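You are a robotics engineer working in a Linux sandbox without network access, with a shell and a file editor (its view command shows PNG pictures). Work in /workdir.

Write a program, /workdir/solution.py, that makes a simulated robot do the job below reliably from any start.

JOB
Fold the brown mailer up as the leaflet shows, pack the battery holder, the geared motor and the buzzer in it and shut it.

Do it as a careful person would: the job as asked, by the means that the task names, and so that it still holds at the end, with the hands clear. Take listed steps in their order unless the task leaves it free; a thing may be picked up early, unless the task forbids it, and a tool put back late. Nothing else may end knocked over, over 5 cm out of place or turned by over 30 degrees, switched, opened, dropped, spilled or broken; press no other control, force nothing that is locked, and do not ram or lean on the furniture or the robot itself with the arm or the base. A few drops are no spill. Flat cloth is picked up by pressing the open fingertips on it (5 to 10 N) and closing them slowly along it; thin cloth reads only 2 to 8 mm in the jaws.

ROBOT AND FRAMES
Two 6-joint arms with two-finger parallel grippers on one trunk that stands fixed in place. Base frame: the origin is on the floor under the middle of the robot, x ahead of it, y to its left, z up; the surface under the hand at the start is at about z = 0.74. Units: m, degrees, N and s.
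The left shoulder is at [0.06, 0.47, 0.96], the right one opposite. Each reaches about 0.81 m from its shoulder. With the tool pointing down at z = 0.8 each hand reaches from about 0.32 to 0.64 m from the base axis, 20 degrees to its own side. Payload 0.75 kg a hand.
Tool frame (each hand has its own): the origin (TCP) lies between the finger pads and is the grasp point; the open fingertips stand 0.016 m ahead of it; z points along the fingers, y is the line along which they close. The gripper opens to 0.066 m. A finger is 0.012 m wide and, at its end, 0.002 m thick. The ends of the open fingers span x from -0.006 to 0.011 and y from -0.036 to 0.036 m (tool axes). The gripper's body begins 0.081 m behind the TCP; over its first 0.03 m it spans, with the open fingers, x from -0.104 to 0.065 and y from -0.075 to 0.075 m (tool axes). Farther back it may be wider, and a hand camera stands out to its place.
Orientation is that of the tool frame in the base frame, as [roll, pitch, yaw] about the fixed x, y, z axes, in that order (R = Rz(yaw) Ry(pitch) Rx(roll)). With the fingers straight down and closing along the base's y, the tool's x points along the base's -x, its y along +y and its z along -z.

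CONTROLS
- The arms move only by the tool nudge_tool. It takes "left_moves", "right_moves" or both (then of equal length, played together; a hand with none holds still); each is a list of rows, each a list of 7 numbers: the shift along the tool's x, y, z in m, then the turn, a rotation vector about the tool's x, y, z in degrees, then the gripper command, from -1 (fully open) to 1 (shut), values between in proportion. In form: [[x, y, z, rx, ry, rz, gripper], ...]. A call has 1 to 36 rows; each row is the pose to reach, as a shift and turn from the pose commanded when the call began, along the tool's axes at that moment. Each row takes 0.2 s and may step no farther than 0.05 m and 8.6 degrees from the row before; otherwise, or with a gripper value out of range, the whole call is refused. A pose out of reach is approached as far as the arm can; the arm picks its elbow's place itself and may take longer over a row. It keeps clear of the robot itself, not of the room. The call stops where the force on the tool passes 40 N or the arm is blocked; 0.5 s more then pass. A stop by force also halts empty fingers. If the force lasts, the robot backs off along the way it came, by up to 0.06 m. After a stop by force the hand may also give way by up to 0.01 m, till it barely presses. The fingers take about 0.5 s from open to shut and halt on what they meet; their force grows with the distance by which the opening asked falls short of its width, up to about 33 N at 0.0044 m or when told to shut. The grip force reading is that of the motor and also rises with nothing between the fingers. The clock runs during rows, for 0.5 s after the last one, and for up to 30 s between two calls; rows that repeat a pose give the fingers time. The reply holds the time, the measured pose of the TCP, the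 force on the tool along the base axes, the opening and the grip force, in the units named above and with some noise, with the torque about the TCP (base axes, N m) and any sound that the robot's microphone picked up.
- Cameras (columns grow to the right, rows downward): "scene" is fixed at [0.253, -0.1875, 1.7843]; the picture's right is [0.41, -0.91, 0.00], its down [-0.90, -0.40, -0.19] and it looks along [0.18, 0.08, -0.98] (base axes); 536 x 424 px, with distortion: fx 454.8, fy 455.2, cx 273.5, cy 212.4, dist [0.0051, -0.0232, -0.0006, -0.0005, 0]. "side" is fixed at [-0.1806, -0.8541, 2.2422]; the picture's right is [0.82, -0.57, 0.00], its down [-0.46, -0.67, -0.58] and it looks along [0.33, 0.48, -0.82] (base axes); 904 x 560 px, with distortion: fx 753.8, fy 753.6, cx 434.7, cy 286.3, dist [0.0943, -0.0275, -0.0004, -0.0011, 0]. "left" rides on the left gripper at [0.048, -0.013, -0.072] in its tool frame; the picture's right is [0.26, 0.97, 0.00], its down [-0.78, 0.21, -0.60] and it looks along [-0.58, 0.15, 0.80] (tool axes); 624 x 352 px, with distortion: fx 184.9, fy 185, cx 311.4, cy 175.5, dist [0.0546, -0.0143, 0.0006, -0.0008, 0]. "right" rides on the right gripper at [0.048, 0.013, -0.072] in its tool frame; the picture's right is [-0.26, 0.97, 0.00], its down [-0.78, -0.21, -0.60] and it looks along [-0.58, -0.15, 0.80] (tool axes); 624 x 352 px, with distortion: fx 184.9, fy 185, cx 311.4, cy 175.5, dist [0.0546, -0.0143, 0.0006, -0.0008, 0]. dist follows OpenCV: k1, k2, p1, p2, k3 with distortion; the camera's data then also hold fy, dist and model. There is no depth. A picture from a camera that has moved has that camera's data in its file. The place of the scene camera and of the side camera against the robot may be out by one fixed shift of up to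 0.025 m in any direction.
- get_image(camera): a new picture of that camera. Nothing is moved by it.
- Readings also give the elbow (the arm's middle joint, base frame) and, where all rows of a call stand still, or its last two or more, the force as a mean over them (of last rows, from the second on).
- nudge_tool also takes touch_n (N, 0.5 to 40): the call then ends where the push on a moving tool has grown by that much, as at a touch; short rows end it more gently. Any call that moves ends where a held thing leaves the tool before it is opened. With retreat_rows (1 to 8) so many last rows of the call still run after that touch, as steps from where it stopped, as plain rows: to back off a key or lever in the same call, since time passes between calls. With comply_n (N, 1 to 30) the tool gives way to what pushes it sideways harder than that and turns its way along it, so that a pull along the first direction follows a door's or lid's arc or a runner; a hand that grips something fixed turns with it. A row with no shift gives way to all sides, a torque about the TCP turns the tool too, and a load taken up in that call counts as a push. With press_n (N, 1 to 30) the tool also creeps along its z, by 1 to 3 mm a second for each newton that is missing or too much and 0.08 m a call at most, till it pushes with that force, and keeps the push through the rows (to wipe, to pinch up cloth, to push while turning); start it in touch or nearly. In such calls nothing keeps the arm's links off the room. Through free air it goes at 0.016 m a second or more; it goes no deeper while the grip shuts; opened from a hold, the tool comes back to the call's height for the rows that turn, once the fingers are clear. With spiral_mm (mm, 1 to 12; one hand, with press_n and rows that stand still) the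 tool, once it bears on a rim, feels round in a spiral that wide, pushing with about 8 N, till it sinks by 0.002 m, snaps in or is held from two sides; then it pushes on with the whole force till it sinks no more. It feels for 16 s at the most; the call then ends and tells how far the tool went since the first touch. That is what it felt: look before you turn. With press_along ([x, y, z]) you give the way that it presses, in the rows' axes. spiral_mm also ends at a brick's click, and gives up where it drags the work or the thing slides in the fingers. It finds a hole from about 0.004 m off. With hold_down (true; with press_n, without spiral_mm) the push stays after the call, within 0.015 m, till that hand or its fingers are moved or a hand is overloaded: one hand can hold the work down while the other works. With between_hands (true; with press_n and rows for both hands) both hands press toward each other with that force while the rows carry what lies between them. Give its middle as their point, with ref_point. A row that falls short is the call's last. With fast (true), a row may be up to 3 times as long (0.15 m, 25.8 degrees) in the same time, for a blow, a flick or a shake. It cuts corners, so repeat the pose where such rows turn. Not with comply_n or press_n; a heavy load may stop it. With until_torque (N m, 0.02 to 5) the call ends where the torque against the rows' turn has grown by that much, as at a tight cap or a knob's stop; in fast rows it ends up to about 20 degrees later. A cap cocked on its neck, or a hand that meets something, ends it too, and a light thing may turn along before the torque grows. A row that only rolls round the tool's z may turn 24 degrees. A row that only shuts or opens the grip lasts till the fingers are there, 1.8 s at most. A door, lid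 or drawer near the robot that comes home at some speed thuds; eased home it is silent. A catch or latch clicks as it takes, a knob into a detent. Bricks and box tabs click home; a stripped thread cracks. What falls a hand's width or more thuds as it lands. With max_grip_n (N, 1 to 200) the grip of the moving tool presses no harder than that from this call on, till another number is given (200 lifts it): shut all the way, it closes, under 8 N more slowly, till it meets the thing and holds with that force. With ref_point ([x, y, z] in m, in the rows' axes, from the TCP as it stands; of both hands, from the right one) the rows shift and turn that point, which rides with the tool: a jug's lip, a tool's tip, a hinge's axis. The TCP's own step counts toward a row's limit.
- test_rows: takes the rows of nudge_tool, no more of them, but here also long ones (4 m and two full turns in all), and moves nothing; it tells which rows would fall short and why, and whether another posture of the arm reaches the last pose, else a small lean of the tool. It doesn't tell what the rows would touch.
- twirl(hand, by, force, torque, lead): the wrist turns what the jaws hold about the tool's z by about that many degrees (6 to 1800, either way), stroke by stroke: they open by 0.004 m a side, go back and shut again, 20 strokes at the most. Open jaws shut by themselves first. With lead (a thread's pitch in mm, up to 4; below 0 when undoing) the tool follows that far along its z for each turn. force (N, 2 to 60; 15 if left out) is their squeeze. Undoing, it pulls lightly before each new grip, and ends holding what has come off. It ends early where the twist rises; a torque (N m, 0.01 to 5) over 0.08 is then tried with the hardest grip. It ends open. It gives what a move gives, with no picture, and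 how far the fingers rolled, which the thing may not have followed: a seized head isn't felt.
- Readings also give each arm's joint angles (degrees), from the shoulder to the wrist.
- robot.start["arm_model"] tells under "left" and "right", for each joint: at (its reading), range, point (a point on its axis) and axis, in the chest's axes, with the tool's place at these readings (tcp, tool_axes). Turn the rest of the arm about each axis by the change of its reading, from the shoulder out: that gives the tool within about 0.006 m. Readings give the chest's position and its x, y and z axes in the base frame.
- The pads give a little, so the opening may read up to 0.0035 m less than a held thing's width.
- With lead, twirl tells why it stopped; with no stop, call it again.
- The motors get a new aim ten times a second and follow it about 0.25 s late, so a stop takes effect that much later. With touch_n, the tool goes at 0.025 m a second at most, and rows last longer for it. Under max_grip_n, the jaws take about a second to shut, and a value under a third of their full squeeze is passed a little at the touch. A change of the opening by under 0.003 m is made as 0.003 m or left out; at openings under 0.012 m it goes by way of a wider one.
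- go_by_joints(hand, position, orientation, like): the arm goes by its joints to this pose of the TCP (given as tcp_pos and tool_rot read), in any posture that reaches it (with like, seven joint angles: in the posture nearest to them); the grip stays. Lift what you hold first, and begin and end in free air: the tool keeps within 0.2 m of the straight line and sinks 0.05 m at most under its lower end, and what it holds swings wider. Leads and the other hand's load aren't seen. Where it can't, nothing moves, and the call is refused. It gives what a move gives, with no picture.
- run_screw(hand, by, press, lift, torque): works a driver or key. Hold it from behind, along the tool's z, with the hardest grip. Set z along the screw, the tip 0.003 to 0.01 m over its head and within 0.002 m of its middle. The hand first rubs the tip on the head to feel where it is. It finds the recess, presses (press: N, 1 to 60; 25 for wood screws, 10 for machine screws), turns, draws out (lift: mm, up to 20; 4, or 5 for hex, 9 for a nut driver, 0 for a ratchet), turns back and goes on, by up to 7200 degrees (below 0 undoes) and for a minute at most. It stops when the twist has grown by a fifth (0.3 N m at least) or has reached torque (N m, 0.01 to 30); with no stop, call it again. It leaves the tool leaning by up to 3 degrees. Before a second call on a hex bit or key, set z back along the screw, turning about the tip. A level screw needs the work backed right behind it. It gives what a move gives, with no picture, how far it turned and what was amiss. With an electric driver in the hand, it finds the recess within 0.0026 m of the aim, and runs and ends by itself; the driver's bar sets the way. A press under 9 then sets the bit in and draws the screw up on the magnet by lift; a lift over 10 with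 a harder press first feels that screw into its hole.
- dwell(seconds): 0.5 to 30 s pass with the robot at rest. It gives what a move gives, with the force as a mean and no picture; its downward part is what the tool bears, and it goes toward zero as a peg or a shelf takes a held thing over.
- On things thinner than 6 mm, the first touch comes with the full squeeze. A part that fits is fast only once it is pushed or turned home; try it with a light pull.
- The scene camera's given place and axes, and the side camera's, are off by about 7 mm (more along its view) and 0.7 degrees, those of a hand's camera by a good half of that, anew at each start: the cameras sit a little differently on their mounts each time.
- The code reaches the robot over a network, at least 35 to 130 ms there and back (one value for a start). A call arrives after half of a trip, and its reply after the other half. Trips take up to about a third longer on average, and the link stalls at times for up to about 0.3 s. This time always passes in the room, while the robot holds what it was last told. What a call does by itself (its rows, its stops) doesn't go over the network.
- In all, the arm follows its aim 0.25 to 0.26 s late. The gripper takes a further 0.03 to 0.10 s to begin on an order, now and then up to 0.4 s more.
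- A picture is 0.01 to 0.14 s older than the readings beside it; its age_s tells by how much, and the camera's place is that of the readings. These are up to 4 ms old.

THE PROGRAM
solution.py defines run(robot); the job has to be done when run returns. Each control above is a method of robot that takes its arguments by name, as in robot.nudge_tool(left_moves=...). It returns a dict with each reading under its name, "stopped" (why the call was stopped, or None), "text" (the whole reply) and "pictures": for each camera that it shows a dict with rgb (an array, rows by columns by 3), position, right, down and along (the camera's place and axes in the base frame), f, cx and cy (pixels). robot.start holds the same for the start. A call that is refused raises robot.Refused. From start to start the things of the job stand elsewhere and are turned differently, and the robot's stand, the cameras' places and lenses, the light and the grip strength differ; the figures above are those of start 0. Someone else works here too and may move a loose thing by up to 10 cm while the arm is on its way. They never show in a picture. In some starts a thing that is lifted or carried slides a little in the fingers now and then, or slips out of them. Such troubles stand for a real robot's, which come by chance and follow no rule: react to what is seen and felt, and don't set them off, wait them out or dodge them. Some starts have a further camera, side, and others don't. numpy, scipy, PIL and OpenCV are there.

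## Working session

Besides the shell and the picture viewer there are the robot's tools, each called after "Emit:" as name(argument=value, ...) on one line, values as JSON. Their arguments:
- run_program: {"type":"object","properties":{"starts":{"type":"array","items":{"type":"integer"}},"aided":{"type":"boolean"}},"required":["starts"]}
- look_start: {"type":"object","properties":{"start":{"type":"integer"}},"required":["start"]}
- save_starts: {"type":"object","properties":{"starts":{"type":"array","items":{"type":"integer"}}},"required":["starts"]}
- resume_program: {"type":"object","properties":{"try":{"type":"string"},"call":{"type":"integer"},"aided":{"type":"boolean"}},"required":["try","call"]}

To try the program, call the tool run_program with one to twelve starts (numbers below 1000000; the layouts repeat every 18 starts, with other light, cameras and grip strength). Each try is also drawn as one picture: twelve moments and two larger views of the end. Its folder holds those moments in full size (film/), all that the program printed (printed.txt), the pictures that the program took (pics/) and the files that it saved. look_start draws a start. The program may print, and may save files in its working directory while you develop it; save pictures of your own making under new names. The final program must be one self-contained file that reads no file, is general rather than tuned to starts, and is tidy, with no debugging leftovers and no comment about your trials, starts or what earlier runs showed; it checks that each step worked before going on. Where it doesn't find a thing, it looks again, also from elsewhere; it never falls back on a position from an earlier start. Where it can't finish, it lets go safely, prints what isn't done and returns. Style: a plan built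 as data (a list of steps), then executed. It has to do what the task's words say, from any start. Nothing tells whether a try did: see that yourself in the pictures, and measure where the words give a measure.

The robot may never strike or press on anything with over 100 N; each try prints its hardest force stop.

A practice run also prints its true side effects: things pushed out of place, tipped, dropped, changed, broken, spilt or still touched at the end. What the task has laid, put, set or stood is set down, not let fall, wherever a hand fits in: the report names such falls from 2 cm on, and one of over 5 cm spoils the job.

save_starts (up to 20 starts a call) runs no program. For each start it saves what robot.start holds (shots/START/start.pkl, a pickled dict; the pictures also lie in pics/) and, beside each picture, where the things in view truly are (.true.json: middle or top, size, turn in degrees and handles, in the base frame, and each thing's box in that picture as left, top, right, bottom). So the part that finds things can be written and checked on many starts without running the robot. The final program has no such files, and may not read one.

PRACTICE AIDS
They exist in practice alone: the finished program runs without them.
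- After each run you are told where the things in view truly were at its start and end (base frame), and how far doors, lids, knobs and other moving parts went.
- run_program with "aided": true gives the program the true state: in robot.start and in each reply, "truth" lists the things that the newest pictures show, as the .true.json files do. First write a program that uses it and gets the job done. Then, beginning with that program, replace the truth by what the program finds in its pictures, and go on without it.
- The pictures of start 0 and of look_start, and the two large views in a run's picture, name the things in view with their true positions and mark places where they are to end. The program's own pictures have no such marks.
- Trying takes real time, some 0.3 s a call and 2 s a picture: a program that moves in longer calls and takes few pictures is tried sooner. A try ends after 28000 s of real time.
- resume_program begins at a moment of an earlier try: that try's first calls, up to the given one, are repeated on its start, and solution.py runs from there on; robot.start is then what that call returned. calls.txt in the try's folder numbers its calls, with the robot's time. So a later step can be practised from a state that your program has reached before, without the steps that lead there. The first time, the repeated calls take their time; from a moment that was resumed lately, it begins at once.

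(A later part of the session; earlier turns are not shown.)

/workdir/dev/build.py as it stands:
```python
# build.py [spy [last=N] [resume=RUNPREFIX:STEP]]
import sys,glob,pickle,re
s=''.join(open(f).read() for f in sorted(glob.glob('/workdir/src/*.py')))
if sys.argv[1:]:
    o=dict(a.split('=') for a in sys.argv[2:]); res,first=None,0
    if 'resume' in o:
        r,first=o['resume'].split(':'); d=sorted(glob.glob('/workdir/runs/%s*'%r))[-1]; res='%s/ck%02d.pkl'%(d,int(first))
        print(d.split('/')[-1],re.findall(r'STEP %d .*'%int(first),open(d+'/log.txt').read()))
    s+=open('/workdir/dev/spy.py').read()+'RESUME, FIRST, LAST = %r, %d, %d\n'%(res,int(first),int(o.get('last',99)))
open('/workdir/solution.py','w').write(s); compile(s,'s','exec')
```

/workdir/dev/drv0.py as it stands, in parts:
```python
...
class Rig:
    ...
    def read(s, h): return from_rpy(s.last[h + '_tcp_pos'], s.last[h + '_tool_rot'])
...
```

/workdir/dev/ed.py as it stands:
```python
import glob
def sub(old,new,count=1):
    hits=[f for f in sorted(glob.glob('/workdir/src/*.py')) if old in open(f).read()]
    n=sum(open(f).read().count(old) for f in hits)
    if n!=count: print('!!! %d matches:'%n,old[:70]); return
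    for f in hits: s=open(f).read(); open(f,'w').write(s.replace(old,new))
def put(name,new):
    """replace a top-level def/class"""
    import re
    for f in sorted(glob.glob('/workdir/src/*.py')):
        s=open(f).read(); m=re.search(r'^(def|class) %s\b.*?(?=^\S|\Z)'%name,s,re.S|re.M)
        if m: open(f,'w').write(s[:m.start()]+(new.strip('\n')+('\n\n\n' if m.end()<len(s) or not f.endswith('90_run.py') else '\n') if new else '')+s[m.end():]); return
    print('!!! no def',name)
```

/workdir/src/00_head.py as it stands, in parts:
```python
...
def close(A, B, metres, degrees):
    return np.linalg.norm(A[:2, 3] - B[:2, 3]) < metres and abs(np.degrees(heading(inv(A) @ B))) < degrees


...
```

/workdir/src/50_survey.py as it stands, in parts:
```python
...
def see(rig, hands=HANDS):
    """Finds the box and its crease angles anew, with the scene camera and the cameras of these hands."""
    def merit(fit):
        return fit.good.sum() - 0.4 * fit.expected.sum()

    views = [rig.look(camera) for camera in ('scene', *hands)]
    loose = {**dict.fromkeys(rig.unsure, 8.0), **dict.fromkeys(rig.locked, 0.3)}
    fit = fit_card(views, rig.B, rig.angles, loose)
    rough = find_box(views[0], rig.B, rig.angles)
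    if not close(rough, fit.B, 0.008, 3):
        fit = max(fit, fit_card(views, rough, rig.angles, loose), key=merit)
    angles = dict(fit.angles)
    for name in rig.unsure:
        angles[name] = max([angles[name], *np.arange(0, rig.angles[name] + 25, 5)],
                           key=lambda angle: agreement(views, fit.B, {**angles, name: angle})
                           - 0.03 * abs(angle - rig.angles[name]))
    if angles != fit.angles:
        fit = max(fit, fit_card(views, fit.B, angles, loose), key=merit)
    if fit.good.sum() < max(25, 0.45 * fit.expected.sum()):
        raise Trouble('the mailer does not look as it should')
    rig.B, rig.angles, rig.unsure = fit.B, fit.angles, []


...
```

Emit:
run_program(starts=[14,7], aided=true)

```text
start 14: the program ran to its end; ended at 174 s after 101 calls; force stops 0; side effects: none; picture: runs/059_start14/film.png
truly, at the start (base frame, m): brown mailer middle [0.309, -0.025, 0.741], turned -104.0 degrees; battery holder middle [0.396, 0.338, 0.749], turned 33.0 degrees; brown mailer inside top [0.313, -0.026, 0.743], turned -104.0 degrees; geared motor middle [0.352, -0.459, 0.749], turned 122.0 degrees; buzzer middle [0.489, -0.262, 0.748], turned 80.0 degrees; brown mailer left outer wall middle [0.341, 0.104, 0.741], turned to -0.0 degrees (shut 90.0, open 0.0); brown mailer left back ear middle [0.428, 0.071, 0.741], turned to 0.0 degrees (shut 90.0, open 0.0); brown mailer left wall top middle [0.35, 0.14, 0.741], turned to 0.0 degrees (shut 90.0, open 0.0); brown mailer left front ear middle [0.25, 0.115, 0.741], turned to -0.0 degrees (shut 90.0, open 0.0); brown mailer right back ear middle [0.368, -0.165, 0.741], turned to 0.0 degrees (shut 90.0, open 0.0); brown mailer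 back wall middle [0.399, -0.047, 0.741], turned to -0.0 degrees (shut 90.0, open 0.0); brown mailer left inner wall middle [0.359, 0.176, 0.741], turned to 0.0 degrees (shut 90.0, open 0.0); brown mailer right lid wing middle [0.461, -0.179, 0.741], turned to 0.0 degrees (shut 90.0, open 0.0); brown mailer right inner wall middle [0.259, -0.225, 0.741], turned to 0.0 degrees (shut 90.0, open 0.0); brown mailer front wall middle [0.219, -0.002, 0.741], turned to 0.0 degrees (shut 90.0, open 0.0); brown mailer right wall top middle [0.268, -0.189, 0.741], turned to 0.0 degrees (shut 90.0, open 0.0)
truly, at the end (base frame, m): brown mailer middle [0.352, 0.051, 0.742], turned -177.0 degrees; battery holder middle [0.396, 0.338, 0.749], turned 33.0 degrees; brown mailer inside top [0.352, 0.047, 0.743], turned -177.0 degrees; geared motor middle [0.352, -0.459, 0.749], turned 122.0 degrees; buzzer middle [0.517, -0.318, 0.748], turned 80.0 degrees; brown mailer front wall middle [0.347, 0.144, 0.742], turned to -0.0 degrees (shut 90.0, open 0.0); brown mailer left front ear middle [0.468, 0.149, 0.742], turned to 0.1 degrees (shut 90.0, open 0.0); brown mailer right front ear middle [0.226, 0.136, 0.742], turned to 0.1 degrees (shut 90.0, open 0.0); brown mailer tuck flap middle [0.367, -0.221, 0.742], turned to 0.0 degrees (shut 90.0, open 0.0); brown mailer left outer wall middle [0.484, 0.059, 0.742], turned to 0.0 degrees (shut 90.0, open 0.0); brown mailer right outer wall middle [0.22, 0.044, 0.742], turned to 0.0 degrees (shut 90.0, open 0.0); brown mailer lid middle [0.362, -0.133, 0.742], turned to 0.0 degrees (shut 90.0, open 0.0); brown mailer left wall top middle [0.522, 0.061, 0.742], turned to 0.2 degrees (shut 90.0, open 0.0); brown mailer right wall top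 middle [0.182, 0.042, 0.742], turned to 0.1 degrees (shut 90.0, open 0.0); brown mailer right lid wing middle [0.25, -0.139, 0.742], turned to 0.1 degrees (shut 90.0, open 0.0); brown mailer left lid wing middle [0.474, -0.127, 0.742], turned to 0.1 degrees (shut 90.0, open 0.0)
truly, parts that move: brown mailer left outer wall turns from 90 (shut) to 0 (open) degrees: -0 at the start, -0 to 0.1 on the way, 0 at the end; brown mailer left back ear turns from 90 (shut) to 0 (open) degrees: 0 at the start, 0 to 0.1 on the way, 0.1 at the end; brown mailer left wall top turns from 90 (shut) to 0 (open) degrees: 0 at the start, 0 to 0.2 on the way, 0.2 at the end; brown mailer left front ear turns from 90 (shut) to 0 (open) degrees: -0 at the start, -0 to 0.1 on the way, 0.1 at the end; brown mailer right back ear turns from 90 (shut) to 0 (open) degrees: 0 at the start, 0 to 0.1 on the way, 0.1 at the end; brown mailer back wall turns from 90 (shut) to 0 (open) degrees: -0 at the start, -0 to -0 on the way, -0 at the end; brown mailer left inner wall turns from 90 (shut) to 0 (open) degrees: 0 at the start, 0 to 0 on the way, 0 at the end; brown mailer right lid wing turns from 90 (shut) to 0 (open) degrees: 0 at the start, 0 to 0.1 on the way, 0.1 at the end

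start 7: the program ran to its end; ended at 140 s after 75 calls; force stops 0; side effects: none; picture: runs/059_start7/film.png
truly, at the start (base frame, m): brown mailer middle [0.338, -0.105, 0.741], turned -65.0 degrees; battery holder middle [0.227, 0.262, 0.749], turned -156.0 degrees; brown mailer inside top [0.341, -0.104, 0.743], turned -65.0 degrees; geared motor middle [0.56, -0.345, 0.749], turned -164.0 degrees; buzzer middle [0.645, -0.169, 0.748], turned -100.0 degrees; brown mailer left back ear middle [0.369, 0.043, 0.741], turned to 0.0 degrees (shut 90.0, open 0.0); brown mailer left wall top middle [0.266, 0.049, 0.741], turned to 0.0 degrees (shut 90.0, open 0.0); brown mailer left inner wall middle [0.25, 0.082, 0.741], turned to 0.0 degrees (shut 90.0, open 0.0); brown mailer left outer wall middle [0.282, 0.015, 0.741], turned to -0.0 degrees (shut 90.0, open 0.0); brown mailer left lid wing middle [0.457, 0.075, 0.741], turned to 0.0 degrees (shut 90.0, open 0.0); brown mailer back wall middle [0.422, -0.066, 0.741], turned to -0.0 degrees (shut 90.0, open 0.0); brown mailer left front ear middle [0.203, -0.034, 0.741], turned to -0.0 degrees (shut 90.0, open 0.0); brown mailer right outer wall middle [0.394, -0.225, 0.741], turned to -0.0 degrees (shut 90.0, open 0.0); brown mailer right wall top middle [0.41, -0.259, 0.741], turned to 0.0 degrees (shut 90.0, open 0.0); brown mailer lid middle [0.505, -0.027, 0.741], turned to -0.0 degrees (shut 90.0, open 0.0); brown mailer right inner wall middle [0.425, -0.292, 0.741], turned to 0.0 degrees (shut 90.0, open 0.0)
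truly, at the end (base frame, m): brown mailer middle [0.342, -0.053, 0.742], turned -2.0 degrees; battery holder middle [0.227, 0.262, 0.749], turned -156.0 degrees; brown mailer inside top [0.343, -0.049, 0.743], turned -2.0 degrees; geared motor middle [0.56, -0.345, 0.749], turned -164.0 degrees; buzzer middle [0.645, -0.169, 0.748], turned -100.0 degrees; brown mailer front wall middle [0.338, -0.146, 0.742], turned to -0.0 degrees (shut 90.0, open 0.0); brown mailer right front ear middle [0.46, -0.15, 0.742], turned to 0.0 degrees (shut 90.0, open 0.0); brown mailer left front ear middle [0.217, -0.139, 0.742], turned to 0.0 degrees (shut 90.0, open 0.0); brown mailer tuck flap middle [0.354, 0.219, 0.742], turned to 0.0 degrees (shut 90.0, open 0.0); brown mailer right outer wall middle [0.475, -0.059, 0.742], turned to 0.0 degrees (shut 90.0, open 0.0); brown mailer left outer wall middle [0.21, -0.047, 0.742], turned to 0.0 degrees (shut 90.0, open 0.0); brown mailer lid middle [0.35, 0.131, 0.742], turned to 0.0 degrees (shut 90.0, open 0.0); brown mailer right wall top middle [0.512, -0.06, 0.742], turned to 0.0 degrees (shut 90.0, open 0.0); brown mailer left wall top middle [0.173, -0.046, 0.742], turned to 0.0 degrees (shut 90.0, open 0.0); brown mailer right lid wing middle [0.462, 0.127, 0.742], turned to 0.1 degrees (shut 90.0, open 0.0); brown mailer left lid wing middle [0.238, 0.136, 0.742], turned to 0.1 degrees (shut 90.0, open 0.0)
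truly, parts that move: brown mailer left back ear turns from 90 (shut) to 0 (open) degrees: 0 at the start, 0 to 0 on the way, 0 at the end; brown mailer left wall top turns from 90 (shut) to 0 (open) degrees: 0 at the start, 0 to 0 on the way, 0 at the end; brown mailer left inner wall turns from 90 (shut) to 0 (open) degrees: 0 at the start, 0 to 0 on the way, 0 at the end; brown mailer left outer wall turns from 90 (shut) to 0 (open) degrees: -0 at the start, -0 to -0 on the way, 0 at the end; brown mailer left lid wing turns from 90 (shut) to 0 (open) degrees: 0 at the start, 0 to 0.1 on the way, 0.1 at the end; brown mailer back wall turns from 90 (shut) to 0 (open) degrees: -0 at the start, -0 to -0 on the way, -0 at the end; brown mailer left front ear turns from 90 (shut) to 0 (open) degrees: -0 at the start, -0 to -0 on the way, 0 at the end; brown mailer right outer wall turns from 90 (shut) to 0 (open) degrees: -0 at the start, -0 to -0 on the way, 0 at the end
```

```bash
cd /workdir; cat runs/059_start14/log.txt runs/059_start7/log.txt; grep reg runs/059_start7/moves.txt
```

```text
STEP 0 find the mailer call 0 t=0
   (0.302 -0.026 -104.5) err(0.0 -0.0 -0.0) left [ 0.2  0.7 -0.6 -1.6  2.   1.9] right [-0.6  0.1 -0.5  1.1  3.3  3.2]
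STEP 1 choose where to work call 41 t=93
   (0.350 0.050 -180.0) (0.370 -0.000 -90.0) [[1.0, -0.02, 0.18], [1.0, 0.0, 0.15], [-1.0, 0.0, -0.61]]
STEP 2 make room for folding call 41 t=93
 [44] battery holder 0.90 (0.390 0.337 -145.0) err(-1.7 1.3 -177.5)
 [44] buzzer 0.83 (0.483 -0.263 -100.0) err(1.5 -3.0 -179.5)
 [44] geared motor 0.78 (0.345 -0.461 115.0) err(-2.3 -2.4 -6.5)
 [46] buzzer 0.81 (0.482 -0.263 -105.0) err(1.8 -1.9 175.5)
 [52] buzzer 0.82 (0.509 -0.319 -105.0) err(1.6 -1.7 175.5)
STEP 3 turn the blank sideways call 52 t=112
 [54] turn_blank:1175 (0.302 -0.026 -104.4) err(-0.5 0.0 0.0) 216/228 
 [59] turn_blank:1178 (0.318 0.007 -132.4) err(-0.3 0.1 0.1) 490/518 
 [63] turn_blank:1175 (0.318 0.007 -132.1) err(0.1 -0.1 0.3) 207/210 
 [68] turn_blank:1178 (0.317 0.042 -154.1) err(-0.1 -0.2 0.4) 42/474,506/539 
 [72] turn_blank:1175 (0.317 0.042 -154.0) err(0.8 0.0 0.5) 212/221 
 [77] turn_blank:1178 (0.336 0.054 -170.5) err(-1.0 0.6 -1.0) 242/474 
 [81] turn_blank:1175 (0.335 0.054 -169.8) err(0.4 0.4 -0.3) 231/238 
 [86] turn_blank:1178 (0.344 0.050 -176.0) err(0.2 0.0 0.5) 438/457 
 [90] turn_blank:1175 (0.343 0.050 -176.0) err(0.9 -0.3 0.5) 226/232 
 [95] turn_blank:1178 (0.345 0.049 -177.2) err(0.0 0.3 0.2) 445/460 
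 [99] turn_blank:1180 (0.346 0.049 -177.2) err(-0.7 1.1 0.3) 644/670 
STEP 4 call 101 (not run)
STEP 0 find the mailer call 0 t=0
   (0.344 -0.104 -64.4) err(0.0 0.0 0.0) left [ 1.5 -0.2  0.2 -3.3 -0.3  4.7] right [ 0.8  0.2 -0.6 -0.8 -1.9  0.1]
STEP 1 choose where to work call 41 t=94
   (0.350 -0.050 0.0) (0.370 -0.000 -90.0) [[1.0, 0.0, 0.19], [0.99, 0.16, 0.19], [1.0, 0.0, 0.18], [-1.0, 0.0, -0.65]]
STEP 2 make room for folding call 41 t=94
 [44] battery holder 0.75 (0.229 0.262 -155.0) err(0.3 -0.0 0.4)
 [44] buzzer 0.88 (0.652 -0.165 -100.0) err(-0.2 1.2 -0.6)
 [44] geared motor 0.82 (0.569 -0.343 -160.0) err(0.2 1.7 3.4)
STEP 3 turn the blank sideways call 44 t=98
 [46] turn_blank:1175 (0.344 -0.105 -64.5) err(0.5 0.0 -0.1) 218/227 
 [51] turn_blank:1178 (0.346 -0.078 -30.9) err(0.2 1.2 -0.5) 483/519 
 [55] turn_blank:1175 (0.346 -0.079 -30.9) err(0.6 0.6 -0.6) 243/245 
 [60] turn_blank:1178 (0.348 -0.055 -8.2) err(-0.6 1.3 0.2) 464/530 
 [64] turn_blank:1175 (0.348 -0.055 -8.4) err(-0.5 0.9 -0.1) 219/230 
 [69] turn_blank:1178 (0.348 -0.051 -2.0) err(0.5 1.2 -0.6) 434/450 
 [73] turn_blank:1180 (0.348 -0.052 -1.9) err(0.8 0.6 -0.5) 626/646 
STEP 4 call 75 (not run)
[8] reg 166/181 [-14.    8.1   6.4] [-2.1 -1.2 -3.5]
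[10] reg 201/225 [ 3.7 -1.7 -1.3] [0.1 0.5 0.3]
[12] reg 231/274 [ 6.3 -4.5 -1.2] [ 0.2 -0.3  0.2]
[14] reg 166/181 [0.9 0.1 0.7] [-0.6  0.1 -0.1]
[16] reg 137/153 [ 0.6 -4.5 -1.7] [ 0.2 -0.4  0.3]
[18] reg 116/122 [ 1.4  4.6 -3. ] [ 0.5 -0.1 -0. ]
[20] reg 115/122 [-5.8  1.3  1.4] [-0.5 -0.5  0.3]
[22] reg 185/192 [ 7.9  1.5 -1.6] [0.  0.3 0.1]
[25] reg 142/173 [-4.4 -4.1  0.2] [ 2.6 -0.7 -0.6]
[27] reg 226/241 [ 2.1 -8.6  5.2] [1.  0.2 0.1]
[29] reg 252/277 [-3.3  3.1  1.1] [ 0.1 -0.   0.1]
[31] reg 158/192 [ 2.4 -0.1  1.7] [ 0.  -0.2 -0. ]
[33] reg 134/143 [0.5 1.3 1.1] [-0.2 -0.1 -0.1]
[35] reg 122/130 [ 1.3  0.9 -0.6] [ 0.  -0.3  0.1]
[37] reg 127/135 [ 1.4  0.6 -0.7] [ 0.1 -0.   0.5]
[39] reg 166/185 [ 0.2  3.4 -1.5] [ 0.7  0.2 -0.1]
[41] reg 318/327 [ 0.7 -3.3 -1.8] [0.1 0.4 0.5]
[41] reg 319/326 [ 0.8 -3.3 -1.9] [0.1 0.4 0.5]
```

```bash
cd /workdir; cat > /tmp/e.py <<'E'
exec(open('/workdir/dev/ed.py').read())
sub("""    if angles != fit.angles:
""","""    if angles != fit.angles or not close(rig.B, fit.B, 0.005, 2):
""")
E
python3 /tmp/e.py; python3 dev/build.py spy
```

```text
(no output)
```

Emit:
run_program(starts=[14,7], aided=true)

```text
start 14: the program ran to its end; ended at 791 s after 325 calls; force stops 0; side effects: none; picture: runs/060_start14/film.png
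truly, at the start (base frame, m): brown mailer middle [0.309, -0.025, 0.741], turned -104.0 degrees; battery holder middle [0.396, 0.338, 0.749], turned 33.0 degrees; brown mailer inside top [0.313, -0.026, 0.743], turned -104.0 degrees; geared motor middle [0.352, -0.459, 0.749], turned 122.0 degrees; buzzer middle [0.489, -0.262, 0.748], turned 80.0 degrees; brown mailer left outer wall middle [0.341, 0.104, 0.741], turned to -0.0 degrees (shut 90.0, open 0.0); brown mailer left back ear middle [0.428, 0.071, 0.741], turned to 0.0 degrees (shut 90.0, open 0.0); brown mailer left wall top middle [0.35, 0.14, 0.741], turned to 0.0 degrees (shut 90.0, open 0.0); brown mailer left front ear middle [0.25, 0.115, 0.741], turned to -0.0 degrees (shut 90.0, open 0.0); brown mailer right back ear middle [0.368, -0.165, 0.741], turned to 0.0 degrees (shut 90.0, open 0.0); brown mailer back wall middle [0.399, -0.047, 0.741], turned to -0.0 degrees (shut 90.0, open 0.0); brown mailer left inner wall middle [0.359, 0.176, 0.741], turned to 0.0 degrees (shut 90.0, open 0.0); brown mailer right lid wing middle [0.461, -0.179, 0.741], turned to 0.0 degrees (shut 90.0, open 0.0); brown mailer right inner wall middle [0.259, -0.225, 0.741], turned to 0.0 degrees (shut 90.0, open 0.0); brown mailer front wall middle [0.219, -0.002, 0.741], turned to 0.0 degrees (shut 90.0, open 0.0); brown mailer right wall top middle [0.268, -0.189, 0.741], turned to 0.0 degrees (shut 90.0, open 0.0)
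truly, at the end (base frame, m): brown mailer middle [0.333, -0.062, 0.799], turned -50.0 degrees; battery holder middle [0.396, 0.338, 0.749], turned 33.0 degrees; brown mailer inside top [0.335, -0.061, 0.796], turned -50.0 degrees; geared motor middle [0.352, -0.459, 0.749], turned 122.0 degrees; buzzer middle [0.518, -0.32, 0.748], turned 81.0 degrees
truly, parts that move: brown mailer left outer wall turns from 90 (shut) to 0 (open) degrees: -0 at the start, -0 to 2.7 on the way, 0.6 at the end; brown mailer left back ear turns from 90 (shut) to 0 (open) degrees: 0 at the start, -11.1 to 151.9 on the way, 90.2 at the end; brown mailer left wall top turns from 90 (shut) to 0 (open) degrees: 0 at the start, 0 to 0.9 on the way, 0.9 at the end; brown mailer left front ear turns from 90 (shut) to 0 (open) degrees: -0 at the start, -23.5 to 160.7 on the way, 96.4 at the end; brown mailer right back ear turns from 90 (shut) to 0 (open) degrees: 0 at the start, -11.1 to 149.6 on the way, 87.7 at the end; brown mailer back wall turns from 90 (shut) to 0 (open) degrees: -0 at the start, -0 to 100.8 on the way, 78.4 at the end; brown mailer left inner wall turns from 90 (shut) to 0 (open) degrees: 0 at the start, 0 to 0.8 on the way, 0.8 at the end; brown mailer right lid wing turns from 90 (shut) to 0 (open) degrees: 0 at the start, 0 to 1.5 on the way, 1.3 at the end
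fold the right side and lock it: stopped in row 20 (right hand): the held thing left the tool; the commanded pose is now the measured one
fold the right side and lock it: the mailer does not look as it should
fold the right side and lock it: the mailer does not look as it should
fold the right side and lock it: the mailer does not look as it should
Not done: fold the right side and lock it

start 7: the program ran to its end; ended at 764 s after 300 calls; force stops 0; side effects: none; picture: runs/060_start7/film.png
truly, at the start (base frame, m): brown mailer middle [0.338, -0.105, 0.741], turned -65.0 degrees; battery holder middle [0.227, 0.262, 0.749], turned -156.0 degrees; brown mailer inside top [0.341, -0.104, 0.743], turned -65.0 degrees; geared motor middle [0.56, -0.345, 0.749], turned -164.0 degrees; buzzer middle [0.645, -0.169, 0.748], turned -100.0 degrees; brown mailer left back ear middle [0.369, 0.043, 0.741], turned to 0.0 degrees (shut 90.0, open 0.0); brown mailer left wall top middle [0.266, 0.049, 0.741], turned to 0.0 degrees (shut 90.0, open 0.0); brown mailer left inner wall middle [0.25, 0.082, 0.741], turned to 0.0 degrees (shut 90.0, open 0.0); brown mailer left outer wall middle [0.282, 0.015, 0.741], turned to -0.0 degrees (shut 90.0, open 0.0); brown mailer left lid wing middle [0.457, 0.075, 0.741], turned to 0.0 degrees (shut 90.0, open 0.0); brown mailer back wall middle [0.422, -0.066, 0.741], turned to -0.0 degrees (shut 90.0, open 0.0); brown mailer left front ear middle [0.203, -0.034, 0.741], turned to -0.0 degrees (shut 90.0, open 0.0); brown mailer right outer wall middle [0.394, -0.225, 0.741], turned to -0.0 degrees (shut 90.0, open 0.0); brown mailer right wall top middle [0.41, -0.259, 0.741], turned to 0.0 degrees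 (shut 90.0, open 0.0); brown mailer lid middle [0.505, -0.027, 0.741], turned to -0.0 degrees (shut 90.0, open 0.0); brown mailer right inner wall middle [0.425, -0.292, 0.741], turned to 0.0 degrees (shut 90.0, open 0.0)
truly, at the end (base frame, m): brown mailer middle [0.32, -0.174, 0.8], turned -61.0 degrees; battery holder middle [0.227, 0.262, 0.749], turned -156.0 degrees; brown mailer inside top [0.322, -0.173, 0.796], turned -61.0 degrees; geared motor middle [0.56, -0.345, 0.749], turned -164.0 degrees; buzzer middle [0.645, -0.169, 0.748], turned -100.0 degrees; brown mailer right wall top middle [0.431, -0.291, 0.806], turned to 45.9 degrees (shut 90.0, open 0.0); brown mailer right outer wall middle [0.398, -0.276, 0.803], turned to 32.7 degrees (shut 90.0, open 0.0)
truly, parts that move: brown mailer left back ear turns from 90 (shut) to 0 (open) degrees: 0 at the start, -8.1 to 151.9 on the way, 90.2 at the end; brown mailer left wall top turns from 90 (shut) to 0 (open) degrees: 0 at the start, 0 to 0.8 on the way, 0.8 at the end; brown mailer left inner wall turns from 90 (shut) to 0 (open) degrees: 0 at the start, 0 to 0.7 on the way, 0.7 at the end; brown mailer left outer wall turns from 90 (shut) to 0 (open) degrees: -0 at the start, -0.1 to 2.9 on the way, 0.9 at the end; brown mailer left lid wing turns from 90 (shut) to 0 (open) degrees: 0 at the start, 0 to 1 on the way, 1 at the end; brown mailer back wall turns from 90 (shut) to 0 (open) degrees: -0 at the start, -0 to 101.2 on the way, 81.6 at the end; brown mailer left front ear turns from 90 (shut) to 0 (open) degrees: -0 at the start, -25.3 to 163.1 on the way, 96.8 at the end; brown mailer right outer wall turns from 90 (shut) to 0 (open) degrees: -0 at the start, -0 to 90.4 on the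 way, 32.7 at the end
fold the right side and lock it: stopped in row 20 (right hand): the held thing left the tool; the commanded pose is now the measured one
fold the right side and lock it: the mailer does not look as it should
fold the right side and lock it: the mailer does not look as it should
fold the right side and lock it: the mailer does not look as it should
Not done: fold the right side and lock it
```

```bash
cd /workdir; for s in 14 7; do sed -n '/STEP 4/,$p' runs/060_start$s/log.txt | cut -c1-220 | head -120; done
```

```text
STEP 4 raise the back wall call 101 t=175
 [103] raise_back:1287 (0.345 0.051 -177.2) err(0.4 0.0 0.2) 353/360 
 [111] raise_back:1287 (0.346 0.058 -177.2) err(-0.3 0.8 0.3) 517/534,517/535 tuck=9(9)
 [115] raise_back:1290 (0.345 0.058 -177.2) err(0.8 0.6 0.3) 234/241 
 [118] raise_back:1290 (0.345 0.059 -177.2) err(0.7 -0.2 0.3) 291/300 
 [131] raise_back:1302 (0.347 0.057 -177.3) err(-0.7 1.4 0.2) 522/540 back=53(0) tuck=13(14)
STEP 5 fold the front wall up call 133 t=249
 [135] fold_front:1321 (0.346 0.058 -177.3) err(0.2 0.3 0.2) 245/250 back=52(52)
 [140] fold_front:1326 (0.347 0.059 -177.4) err(-0.9 -0.4 0.0) tilt6 196/218,196/217 front=11(0) back=42(48)
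 [143] fold_front:1326 (0.345 0.056 -176.5) err(1.3 1.4 0.0) 260/275,260/275 front=13(13) back=48(48)
 [150] fold_front:1332 (0.346 0.054 -176.0) err(0.3 1.6 0.5) 386/483,390/475 front=86(86) LFE=0(-11) RFE=-0(-11)
STEP 6 turn the box back call 152 t=314
 [155] carry_to_bench:1340 (0.345 0.054 -175.9) err(1.4 2.0 0.6) 243/308 
 [164] carry_to_bench:1346 (0.370 0.002 -90.1) err(0.1 -0.3 0.3) 498/550 
STEP 7 fold the back wall up call 166 t=343
 [169] fold_back:1360 (0.370 0.001 -90.2) err(0.2 -0.3 0.3) 184/209 
 [172] fold_back:1360 (0.371 0.001 -90.1) err(0.5 -0.1 0.3) 315/355 
 [180] fold_back:1368 (0.370 0.001 -90.3) err(0.2 0.7 0.1) 426/481 back=83(48)
STEP 8 fold the right ears in call 182 t=404
 [185] fold_ears:1396 (0.370 0.001 -90.3) err(0.2 0.6 0.1) 177/187 
 [188] fold_ears:1396 (0.371 0.001 -90.5) err(0.0 0.6 -0.0) 275/310 
 [200] fold_ears:1401 (0.371 0.001 -90.4) err(-0.4 0.5 0.1) 304/595,438/610 front=83(86) back=73(48) RFE=94(-11) RBE=89(90)
STEP 9 fold the left ears in call 202 t=502
 [205] fold_ears:1396 (0.371 -0.000 -90.4) err(0.9 0.4 0.0) 234/259 RFE=96(95)
 [208] fold_ears:1396 (0.371 0.000 -90.4) err(0.2 -0.4 0.0) 334/392 front=80(86)
 [220] fold_ears:1401 (0.373 0.001 -90.6) err(1.0 0.5 -0.2) 568/666,571/668 LFE=95(96) LBE=91(91)
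STEP 10 fold the right side and lock it call 222 t=602
 [225] fold_side:1474 (0.373 0.002 -90.6) err(-0.0 0.3 -0.2) 382/454 front=83(79) back=71(72)
 [235] fold_side:1484 (0.371 -0.000 -89.8) err(0.8 -0.2 -0.3) 342/414 front=91(90) LBE=88(91) RO=8(6) RT=0(3) RI=0(3)
   [246] roll_side:1453<fold_side:1489: stopped in row 20 (right hand): the held thing left the tool; the commanded pose is now the measured one
   TROUBLE [246] stopped in row 20 (right hand): the held thing left the tool; the commanded pose is now the measured one ['fold_side:1489', 'roll_side:1453', 'go:770']
 [258] watch:1198 (0.371 -0.000 -89.8) err(30.6 52.3 -20.3) tilt79 36/614,69/667,49/582 back=85(72) RO=55(51) RT=50(46) RI=50(44) RFE=97(89)
AGAIN 10 fold the right side and lock it call 260 t=687
 [263] fold_side:1474 (0.371 -0.000 -89.8) err(-15.9 74.4 -38.3) tilt79 23/339,37/377,18/273 front=91(84) back=85(78)
   TROUBLE [264] the mailer does not look as it should ['fold_side:1474', 'take_front:1233', 'confirm:982']
 [276] watch:1198 (0.371 -0.000 -89.8) err(-15.9 74.4 -38.3) tilt79 36/606,44/658,47/526 
AGAIN 10 fold the right side and lock it call 278 t=716
 [281] fold_side:1474 (0.371 -0.000 -89.8) err(-18.3 76.5 -39.3) tilt79 22/338,40/369,48/322 
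   TROUBLE [282] the mailer does not look as it should ['fold_side:1474', 'take_front:1233', 'confirm:982']
 [294] watch:1198 (0.371 -0.000 -89.8) err(-18.9 75.7 -39.3) tilt79 32/606,48/665,35/580 
AGAIN 10 fold the right side and lock it call 296 t=746
 [299] fold_side:1474 (0.371 -0.000 -89.8) err(-18.9 75.7 -39.3) tilt79 23/353,40/377,44/282 
   TROUBLE [300] the mailer does not look as it should ['fold_side:1474', 'take_front:1233', 'confirm:982']
 [312] watch:1198 (0.371 -0.000 -89.8) err(-18.9 75.7 -39.3) tilt79 33/611,42/647,38/521 
END ['fold the right side and lock it'] calls 325 t=791 LO=1 LT=1 LBE=90 LFE=96 LI=1 back=78 front=84 LW=1 lid=1 RO=51 RBE=88 RFE=89 tuck=12 RT=46 RI=44 RW=1
STEP 4 raise the back wall call 75 t=140
 [77] raise_back:1287 (0.348 -0.050 -2.0) err(0.3 -0.0 -0.6) 345/356 
 [86] raise_back:1287 (0.348 -0.056 -1.9) err(-0.0 0.5 -0.5) 500/514,497/513 tuck=9(9)
 [90] raise_back:1290 (0.348 -0.056 -1.9) err(-0.2 0.5 -0.5) 211/215 
 [93] raise_back:1290 (0.348 -0.056 -1.9) err(-0.6 -0.1 -0.5) 280/286 
 [106] raise_back:1302 (0.349 -0.055 -1.9) err(0.5 1.2 -0.5) 503/527 back=53(0) tuck=13(14)
STEP 5 fold the front wall up call 108 t=216
 [110] fold_front:1321 (0.348 -0.055 -2.0) err(-0.2 0.8 -0.6) 227/235 back=53(52)
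 [115] fold_front:1326 (0.349 -0.056 -2.0) err(0.6 0.1 -0.7) tilt6 204/229 front=12(0) back=42(48)
 [118] fold_front:1326 (0.348 -0.055 -2.6) err(-0.4 0.7 -0.2) 267/285 front=13(14) back=48(48)
 [125] fold_front:1332 (0.348 -0.054 -2.9) err(-0.1 1.6 -0.5) 376/445 front=87(87) LFE=-0(-12) RFE=0(-12)
STEP 6 turn the box back call 127 t=282
 [130] carry_to_bench:1340 (0.348 -0.054 -3.1) err(-0.4 1.7 -0.7) 238/276 
 [139] carry_to_bench:1346 (0.372 -0.001 -90.0) err(-1.0 -0.1 0.4) 509/558 
STEP 7 fold the back wall up call 141 t=310
 [144] fold_back:1360 (0.372 -0.000 -90.1) err(-1.6 -0.2 0.3) 202/210 
 [147] fold_back:1360 (0.372 -0.002 -90.0) err(-0.2 0.3 0.4) 332/361 
 [155] fold_back:1368 (0.372 -0.002 -90.2) err(-0.4 0.4 0.2) 426/473 back=81(48)
STEP 8 fold the right ears in call 157 t=372
 [160] fold_ears:1396 (0.372 -0.002 -90.2) err(-0.4 0.4 0.2) 167/180 
 [163] fold_ears:1396 (0.373 -0.002 -90.3) err(-1.1 0.8 0.1) 280/302 
 [175] fold_ears:1401 (0.372 -0.001 -90.2) err(-0.9 0.6 0.2) 496/574,501/572 front=84(87) back=71(48) RFE=93(-12) RBE=92(91)
STEP 9 fold the left ears in call 177 t=472
 [180] fold_ears:1396 (0.372 -0.002 -90.2) err(-0.2 0.7 0.2) 207/226 RFE=93(94)
 [183] fold_ears:1396 (0.373 -0.002 -90.2) err(-0.5 1.0 0.2) 325/362 
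 [195] fold_ears:1401 (0.373 -0.001 -90.2) err(-0.7 0.5 0.2) 573/645,578/644 LFE=98(-12) LBE=92(91)
STEP 10 fold the right side and lock it call 197 t=572
 [200] fold_side:1474 (0.373 -0.001 -90.1) err(-1.1 0.2 0.3) 381/427 front=85(81) back=70(71) LFE=98(98) RFE=90(94)
 [210] fold_side:1484 (0.368 0.000 -89.8) err(-0.4 0.1 -0.4) 293/352 front=92(90) RO=8(6) RT=-0(3)
   [221] roll_side:1453<fold_side:1489: stopped in row 20 (right hand): the held thing left the tool; the commanded pose is now the measured one
   TROUBLE [221] stopped in row 20 (right hand): the held thing left the tool; the commanded pose is now the measured one ['fold_side:1489', 'roll_side:1453', 'go:770']
 [233] watch:1198 (0.368 0.000 -89.8) err(-159.9 124.8 -26.4) tilt92 14/588,59/691,40/493 front=92(92) back=85(92) RO=55(18) RT=50(46) RI=50(41) RFE=91(89) RBE=92(88)
AGAIN 10 fold the right side and lock it call 235 t=657
 [238] fold_side:1474 (0.368 0.000 -89.8) err(-159.9 124.8 -26.4) tilt92 1/349,40/398,24/315 
   TROUBLE [239] the mailer does not look as it should ['fold_side:1474', 'take_front:1233', 'confirm:982']
 [251] watch:1198 (0.368 0.000 -89.8) err(-130.8 121.8 -29.4) tilt82 6/585,55/658,51/507 front=92(89) back=85(82) RO=55(33)
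AGAIN 10 fold the right side and lock it call 253 t=687
 [256] fold_side:1474 (0.368 0.000 -89.8) err(-130.8 121.8 -29.4) tilt82 5/374,37/484,4/256 
   TROUBLE [257] the mailer does not look as it should ['fold_side:1474', 'take_front:1233', 'confirm:982']
 [269] watch:1198 (0.368 0.000 -89.8) err(-130.8 121.8 -29.4) tilt82 9/594,48/644,50/535 
AGAIN 10 fold the right side and lock it call 271 t=718
 [274] fold_side:1474 (0.368 0.000 -89.8) err(-130.8 121.8 -29.4) tilt82 6/370,38/473,6/301 
   TROUBLE [275] the mailer does not look as it should ['fold_side:1474', 'take_front:1233', 'confirm:982']
 [287] watch:1198 (0.368 0.000 -89.8) err(-130.8 121.8 -29.4) tilt82 7/594,55/652,51/548 
END ['fold the right side and lock it'] calls 300 t=763 LO=1 LBE=90 LT=1 back=82 LI=1 LFE=97 LW=1 front=89 lid=0 RBE=88 RO=33 tuck=13 RW=1 RFE=89 RT=46 RI=41
```

```bash
cd /workdir; sed -n '/^\[223\]/,/^\[257\]/p' runs/060_start14/moves.txt | cut -c1-200; sed -n '/^\[246\]/,/^\[247\]/p' runs/060_start14/texts.txt | head -30; sed -n '/^\[219\]/,/^\[231\]/p' runs/060_start7/moves.txt | cut -c1-200; grep -l "left the tool" runs/05*/texts.txt; ls -la --time-style=full-iso runs/060_start*/ck0[0]* runs/060_start*/ck10* runs/060_start*/film.png
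```

```text
[223] 608s nudge fold_side:1473 | l [-239.9    1.7  110.7] off[0.1 1.7 0.7] F[ 1  0 -5] w66.1
[224] 610s nudge take_front:1232<fold_side:1474 | l [-33.2 -62.5  92.4] off[ 1.8 -3.5  0.9] F[-6 -5  0] w40.0
[225] 610s scene confirm:982<take_front:1233<fold_side:1474
[226] 610s right confirm:982<take_front:1233<fold_side:1474
[227] 612s nudge take_front:1234<fold_side:1474 | l [-36.5 -62.3  41.5] off[-1.5 -3.3 -0. ] F[-2 -1  3] w40.0
[228] 613s nudge settle:797<take_front:1235<fold_side:1474 | l [-34.3 -60.3  41.2] off[ 0.7 -1.3 -0.3] F[-2 -2  2] w40.0
[229] 614s nudge settle:797<take_front:1235<fold_side:1474 | l [-35.4 -59.5  41.4] off[-0.4 -0.5 -0.1] F[-6 -5  2] w40.0
[230] 617s nudge take_front:1236<fold_side:1474 | l [-34.6 -57.6  42. ] off[0.4 1.4 0.5] F[-5 -5  2] w2.0
[231] 618s nudge fold_side:1475 | l [-31.9 -61.3  63.7] off[ 0.9  1.  -1.8] F[ 7  6 -4] w2.0
[232] 620s nudge fold_side:1480 | r [254.  -17.3  37.6] off[ 0.8  2.7 -0.4] F[ 1 -4  4] w66.1
[233] 622s nudge fold_side:1481 | r [200.  -18.5  33.7] off[1.9 1.5 0.6] F[ 3 -4  4] w66.1
[234] 624s nudge fold_side:1483 | l [-33.7 -58.   41.4] off[ 1.3  1.  -0.1] F[ 0  1 14] w2.0
[235] 624s scene confirm:982<fold_side:1484
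[236] 624s right confirm:982<fold_side:1484
[237] 630s nudge prebend_side:1415<fold_side:1486 | r [ 77.3 -20.6 138.8] off[-1.8 -0.6  2.4] F[ 3 -4  3] w40.6
[238] 632s nudge prebend_side:1416<fold_side:1486 | r [ 43.6 -20.5 100.8] off[-0.8 -0.5  1.2] F[ 4 -5  6] w40.3
[239] 638s dwell prebend_side:1418<fold_side:1486 | l [-34.3 -59.4  41.4] off[ 1.2  0.9 -0.1] F[ 0  1 12] w2.0 | r [ 43.5 -20.5 100.7] off[-0.9 -0.5  1.2] F[ 4 -5  6] w40.3
[240] 642s nudge prebend_side:1419<fold_side:1486 | r [180.    2.5  66.3] off[ 1.3 -1.5 -1.5] F[0 1 3] w0.0
[241] 646s nudge seat_back:1428<fold_side:1488 | r [125.7 115.6 126.4] off[ 0.7 -1.4  1.4] F[ 3 -8  3] w0.0
[242] 648s nudge seat_back:1429<fold_side:1488 | r [130.6  55.5 127.5] off[5.6 8.5 2.5] F[-2 11 -3] w0.0
[243] 652s nudge seat_back:1430<fold_side:1488 | r [230.4  20.  123.2] off[ 0.4 -0.  -1.8] F[-2  6 -6] w0.0
[244] 655s nudge roll_side:1450<fold_side:1489 | r [171.4   5.   62.6] off[ 0.4  1.  -1.6] F[ 1  0 -6] w59.7
[245] 659s nudge roll_side:1452<fold_side:1489 | r [86.3  6.2 72.2] off[0.2 2.2 0.6] F[ 4 -5  4] w59.7
[246] 665s nudge roll_side:1453<fold_side:1489 | r [87.3 13.  23.8] off[-1.3  1.9  2.5] F[ 2 -1  0] w22.9
[247] 666s nudge withdraw:1707 | l [-34.1 -60.2  41.2] off[ 0.2 -0.6  0.1] F[-2 -2  0] w13.9
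[248] 666s nudge withdraw:1707 | r [87.2 12.7 23.8] off[-0.1 -0.3  0. ] F[ 3 -2  0] w35.1
[249] 668s nudge withdraw:1707 | l [-60.4 -62.1  92.7] off[-1.7 -2.7 -3.1] F[ 7  5 -4] w13.9
[250] 669s nudge withdraw:1707 | r [84.1 12.2 68.9] off[ 1.5 -0.8 -3.6] F[-1  1 -6] w35.1
[251] 671s nudge withdraw:1707 | l [-59.2 -60.5 220.6] off[-0.5 -1.1 -4. ] F[ 1  0 -5] w13.9
[252] 673s nudge withdraw:1707 | r [ 82.7  12.1 219.8] off[ 0.1 -0.9 -5.8] F[ 0  1 -6] w34.8
[253] 676s nudge withdraw:1707 | l [-315.8  -56.5  223.1] off[ 1.3  1.8 -1.5] F[2 6 0] w13.9
[254] 679s nudge withdraw:1707 | r [320.8  10.3 221.1] off[-0.6 -1.7 -4.5] F[-4  5  0] w34.8
[255] 681s go_by jump:744<stand_aside:832<withdraw:1709 | l [-600.4  -88.4  329.4] off[ 0.3  0.4 -0.6] F[ 0  2 -5] w13.9
[256] 683s go_by jump:744<stand_aside:832<withdraw:1709 | r [599.9 -93.6 328.9] off[ 0.5  0.5 -1.1] F[ 0  1 -3] w34.8
[257] 687s nudge watch:1197 | l [-240.4   -1.7  109.6] off[-0.4 -1.7 -0.4] F[-2 -5  1] w65.8 | r [238.6  -2.3 109.7] off[-1.4 -2.3 -0.3] F[ 2 -5  3] w65.8
[246] clock: 664.6
left_tcp_pos: [0.3165, 0.0362, 0.7983]
left_tool_rot: [178.1, 24.5, 90.3]
left_ft_force: [1.3, -1.3, 0.7]
left_torque: [0.33, 0.14, -0.1]
left_grip_width: 0.002
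left_finger_force: 20.2
left_joint angles: [54.6, 32.1, 0.0, 100.4, 26.1, 28.6, -55.7]
left_elbow: [0.1811, 0.299, 1.183]
right_tcp_pos: [0.3752, -0.0742, 0.7771]
right_tool_rot: [-172.9, 35.2, -169.8]
right_ft_force: [-1.0, -2.4, 0.4]
right_torque: [0.08, 0.04, 0.05]
right_grip_width: 0.0229
right_finger_force: 0.9
right_joint angles: [63.6, 39.4, 0.0, 96.3, -53.6, 41.5, 96.3]
right_elbow: [0.165, -0.258, 1.1539]
right joints allow a turn about the tool's z of: [80.0, -270.0]
chest position: [-0.0001, -0.0001, 0.96]
chest axes: [[1.0, 0.0, 0.0], [0.0, 1.0, 0.0], [0.0, 0.0, 1.0]]
stopped in row 20 (right hand): the held thing left the tool; the commanded pose is now the measured one
[247] clock: 665.6
[219] 626s nudge roll_side:1450<fold_side:1489 | r [172.    4.7  63.8] off[ 1.   0.7 -0.4] F[ 1  0 -5] w60.0
[220] 629s nudge roll_side:1452<fold_side:1489 | r [88.4  5.7 71.7] off[2.3 1.7 0.1] F[ 5 -6  4] w60.0
[221] 634s nudge roll_side:1453<fold_side:1489 | r [86.9 13.9 28.8] off[-1.8  2.9  7.6] F[ 2 -1  2] w22.1
[222] 636s nudge withdraw:1707 | l [-38.2 -57.7  38.2] off[0.3 0.  0.1] F[1 1 0] w14.2
[223] 637s nudge withdraw:1707 | r [86.6 13.6 28.8] off[-0.2 -0.3 -0. ] F[ 1 -1  1] w34.3
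[224] 638s nudge withdraw:1707 | l [-63.3 -57.5  90. ] off[-0.6 -0.5 -3. ] F[ 7  4 -4] w14.2
[225] 639s nudge withdraw:1707 | r [84.1 13.9 71.5] off[ 1.7 -0.1 -5.9] F[ 1  0 -6] w34.3
[226] 641s nudge withdraw:1707 | l [-64.4 -57.7 219.8] off[-1.7 -0.7 -4.8] F[ 2  1 -5] w14.2
[227] 644s nudge withdraw:1707 | r [ 82.8  12.9 221. ] off[ 0.4 -1.1 -4.6] F[-1  1 -6] w34.6
[228] 647s nudge withdraw:1707 | l [-315.6  -57.1  219.1] off[-0.3 -1.1 -5.5] F[ 2  6 -1] w14.2
[229] 650s nudge withdraw:1707 | r [321.1  13.4 220.9] off[-0.   0.3 -4.7] F[-5  5  1] w34.1
[230] 652s go_by jump:744<stand_aside:832<withdraw:1709 | l [-600.5  -85.1  330.3] off[-0.5  0.5  0.3] F[ 0  1 -4] w14.2
[231] 654s go_by jump:744<stand_aside:832<withdraw:1709 | r [599.4 -89.8 329.5] off[-0.6  0.3 -0.5] F[ 0  1 -4] w34.1
-rw-r--r-- 1 agent agent    2140 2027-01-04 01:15:40.051605524 +0000 runs/060_start14/ck00.pkl
-rw-r--r-- 1 agent agent    4930 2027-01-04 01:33:45.486000967 +0000 runs/060_start14/ck10.pkl
-rw-r--r-- 1 agent agent 1101830 1970-01-01 00:00:00.000000000 +0000 runs/060_start14/film.png
-rw-r--r-- 1 agent agent    2140 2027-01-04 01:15:41.733343451 +0000 runs/060_start7/ck00.pkl
-rw-r--r-- 1 agent agent    4954 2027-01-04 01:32:50.435814424 +0000 runs/060_start7/ck10.pkl
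-rw-r--r-- 1 agent agent 1139355 1970-01-01 00:00:00.000000000 +0000 runs/060_start7/film.png
```

```bash
cd /workdir; sed -n '/^def side/,$p' dev/steps.py | cut -c1-330; grep -n "def hook" -A14 dev/side.py | cut -c1-260; tail -3 runs/060_start14/calls.txt | cut -c1-200
```

```text
def side(rig,f,b):
    B=rig.B; A=rig.ang; O,T,I=[f+' '+n for n in ('outer','top','inner')]; cams=('scene',f)
    H=lambda B,**k:handle(b,B,90,0.035,66,**{'r':0.04,**k}); U=lambda X,z:stop(f,B,[X,-0.02,z],way(180,40),-Y_,OPEN,X_)
    fly(rig,{b:rest(b,B,X_),f:rest(f,B)}); fly(rig,{b:H(B,w=0.04,r=0.1),f:[U(0.28,0.03),U(0.275,0.012)]})
    go(rig,b,[H(B,w=0.04)],0.015); go(rig,b,[H(B)]*4,max_grip_n=20); go(rig,b,[H(B,up=0.024)],0.008); A['front']=87
    B=B0=rig.B=flat(0.37,0,-np.pi/2); both(rig,{b:[H(B,up=0.024)],f:[U(0.255,0.007)]}); go(rig,f,[U(0.22,0.007)]); go(rig,b,[H(B),H(B,N=10)],0.005); cheat(rig,'down',cams); B=rig.B; A=rig.ang
    L=lambda t,F=2:flap(f,B,0.0983,0.1417,-0.02,t,np.interp(t,[10,96],[40,28]),0.025,0,F,np.interp(t,[30,90],[OPEN,0.04]))
    go(rig,f,[L(u) for u in range(8,97,8)],0.012); A[O]=90
    R=lambda r,F=3:stop(f,B,on('right inner',{'right outer':90,'right top':r/2,'right inner':r/2},0.213,-0.02,0.0015),way(180,28),-Y_,0.04,X_,F*ray(180+r))
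    go(rig,f,[R(r) for r in (30,45,60,75,85)],0.008); A[T]=A[I]=45
    S=lambda *a,**k:astride(f,B,*a,**k); K=lambda X,Y:stop(f,B,[X,Y,0.125],way(180,25),-Y_)
    wait(rig,5); C=lambda o,r:stop(f,B,on('right inner',{'right outer':o,'right top':r},0.205,0.004,0.001),way(180,28),-Y_)
    go(rig,f,[C(90,80),C(90,80),C(70,60),C(48,42),C(30,30)],0.01); A[O]=40; A[T]=30; A[I]=0; show(rig,'let go',cams)
    if A['back']<85:
        go(rig,f,[K(0.23,0.02),K(0.18,0.117),K(0.125,0.117)],0.02); go(rig,f,[K(0.125,0.047)],0.006); A['back']=91
        go(rig,f,[K(0.125,0.09),K(0.17,0.09),K(0.23,0.02)],0.015); A['back']=85
    go(rig,f,[S(28,28),S(45,40)],0.012); A[O]=45; A[T]=40; show(rig,'seated',cams)
    go(rig,f,[S(*a) for a in ((60,45),(75,50),(89.9,54))],0.006); A[O]=90; A[T]=54
    go(rig,f,[S(90,r) for r in (65,78,90,103,116,130,145,160,166)],0.006); A[T]=A[I]=83; show(rig,'rolled w=%.4f'%rig.arm[f].width,(f,)); checkpoint(rig,'rolled'+f,B0=B0); lock(rig,f,b,B0)
def lock(rig,f,b,B0):
    B=rig.B; A=rig.ang; O,T,I=[f+' '+n for n in ('outer','top','inner')]; cams=('scene',f); S=lambda *a,**k:astride(f,B,*a,**k); H=lambda B,**k:handle(b,B,90,0.035,66,**{'r':0.04,**k})
    go(rig,f,[S(90,172,shut=True)]*4,max_grip_n=200); A[T]=A[I]=90; show(rig,'shut w=%.4f'%rig.arm[f].width,(f,))
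    for lean in (8,16,0,16,0):
        go(rig,f,[S(90,178,shut=True,lean=lean)]*2); heard='click' in rig.reply['text']; show(rig,'lean %d w=%.4f'%(lean,rig.arm[f].width),(f,))
        if heard or DRY and lean==0: break
    else: raise Trouble('no click')
    G=lambda **k:S(90,180,gap=0.01,lean=7,**k); go(rig,f,[S(90,180,shut=True,lean=7),G()])
    go(rig,b,[H(B0),H(B0,w=0.03),H(B0,w=0.03),H(B0,w=0.03,r=0.09),rest(b,B,X_)],0.02,max_grip_n=200)
    go(rig,f,[G(),G(up=0.075),G(up=0.085,out=0.08)],0.015)
    cheat(rig,'free',cams)
323 789.3 s go_by_joints
324 790.9 s go_by_joints
325 791.0 s get_image
```

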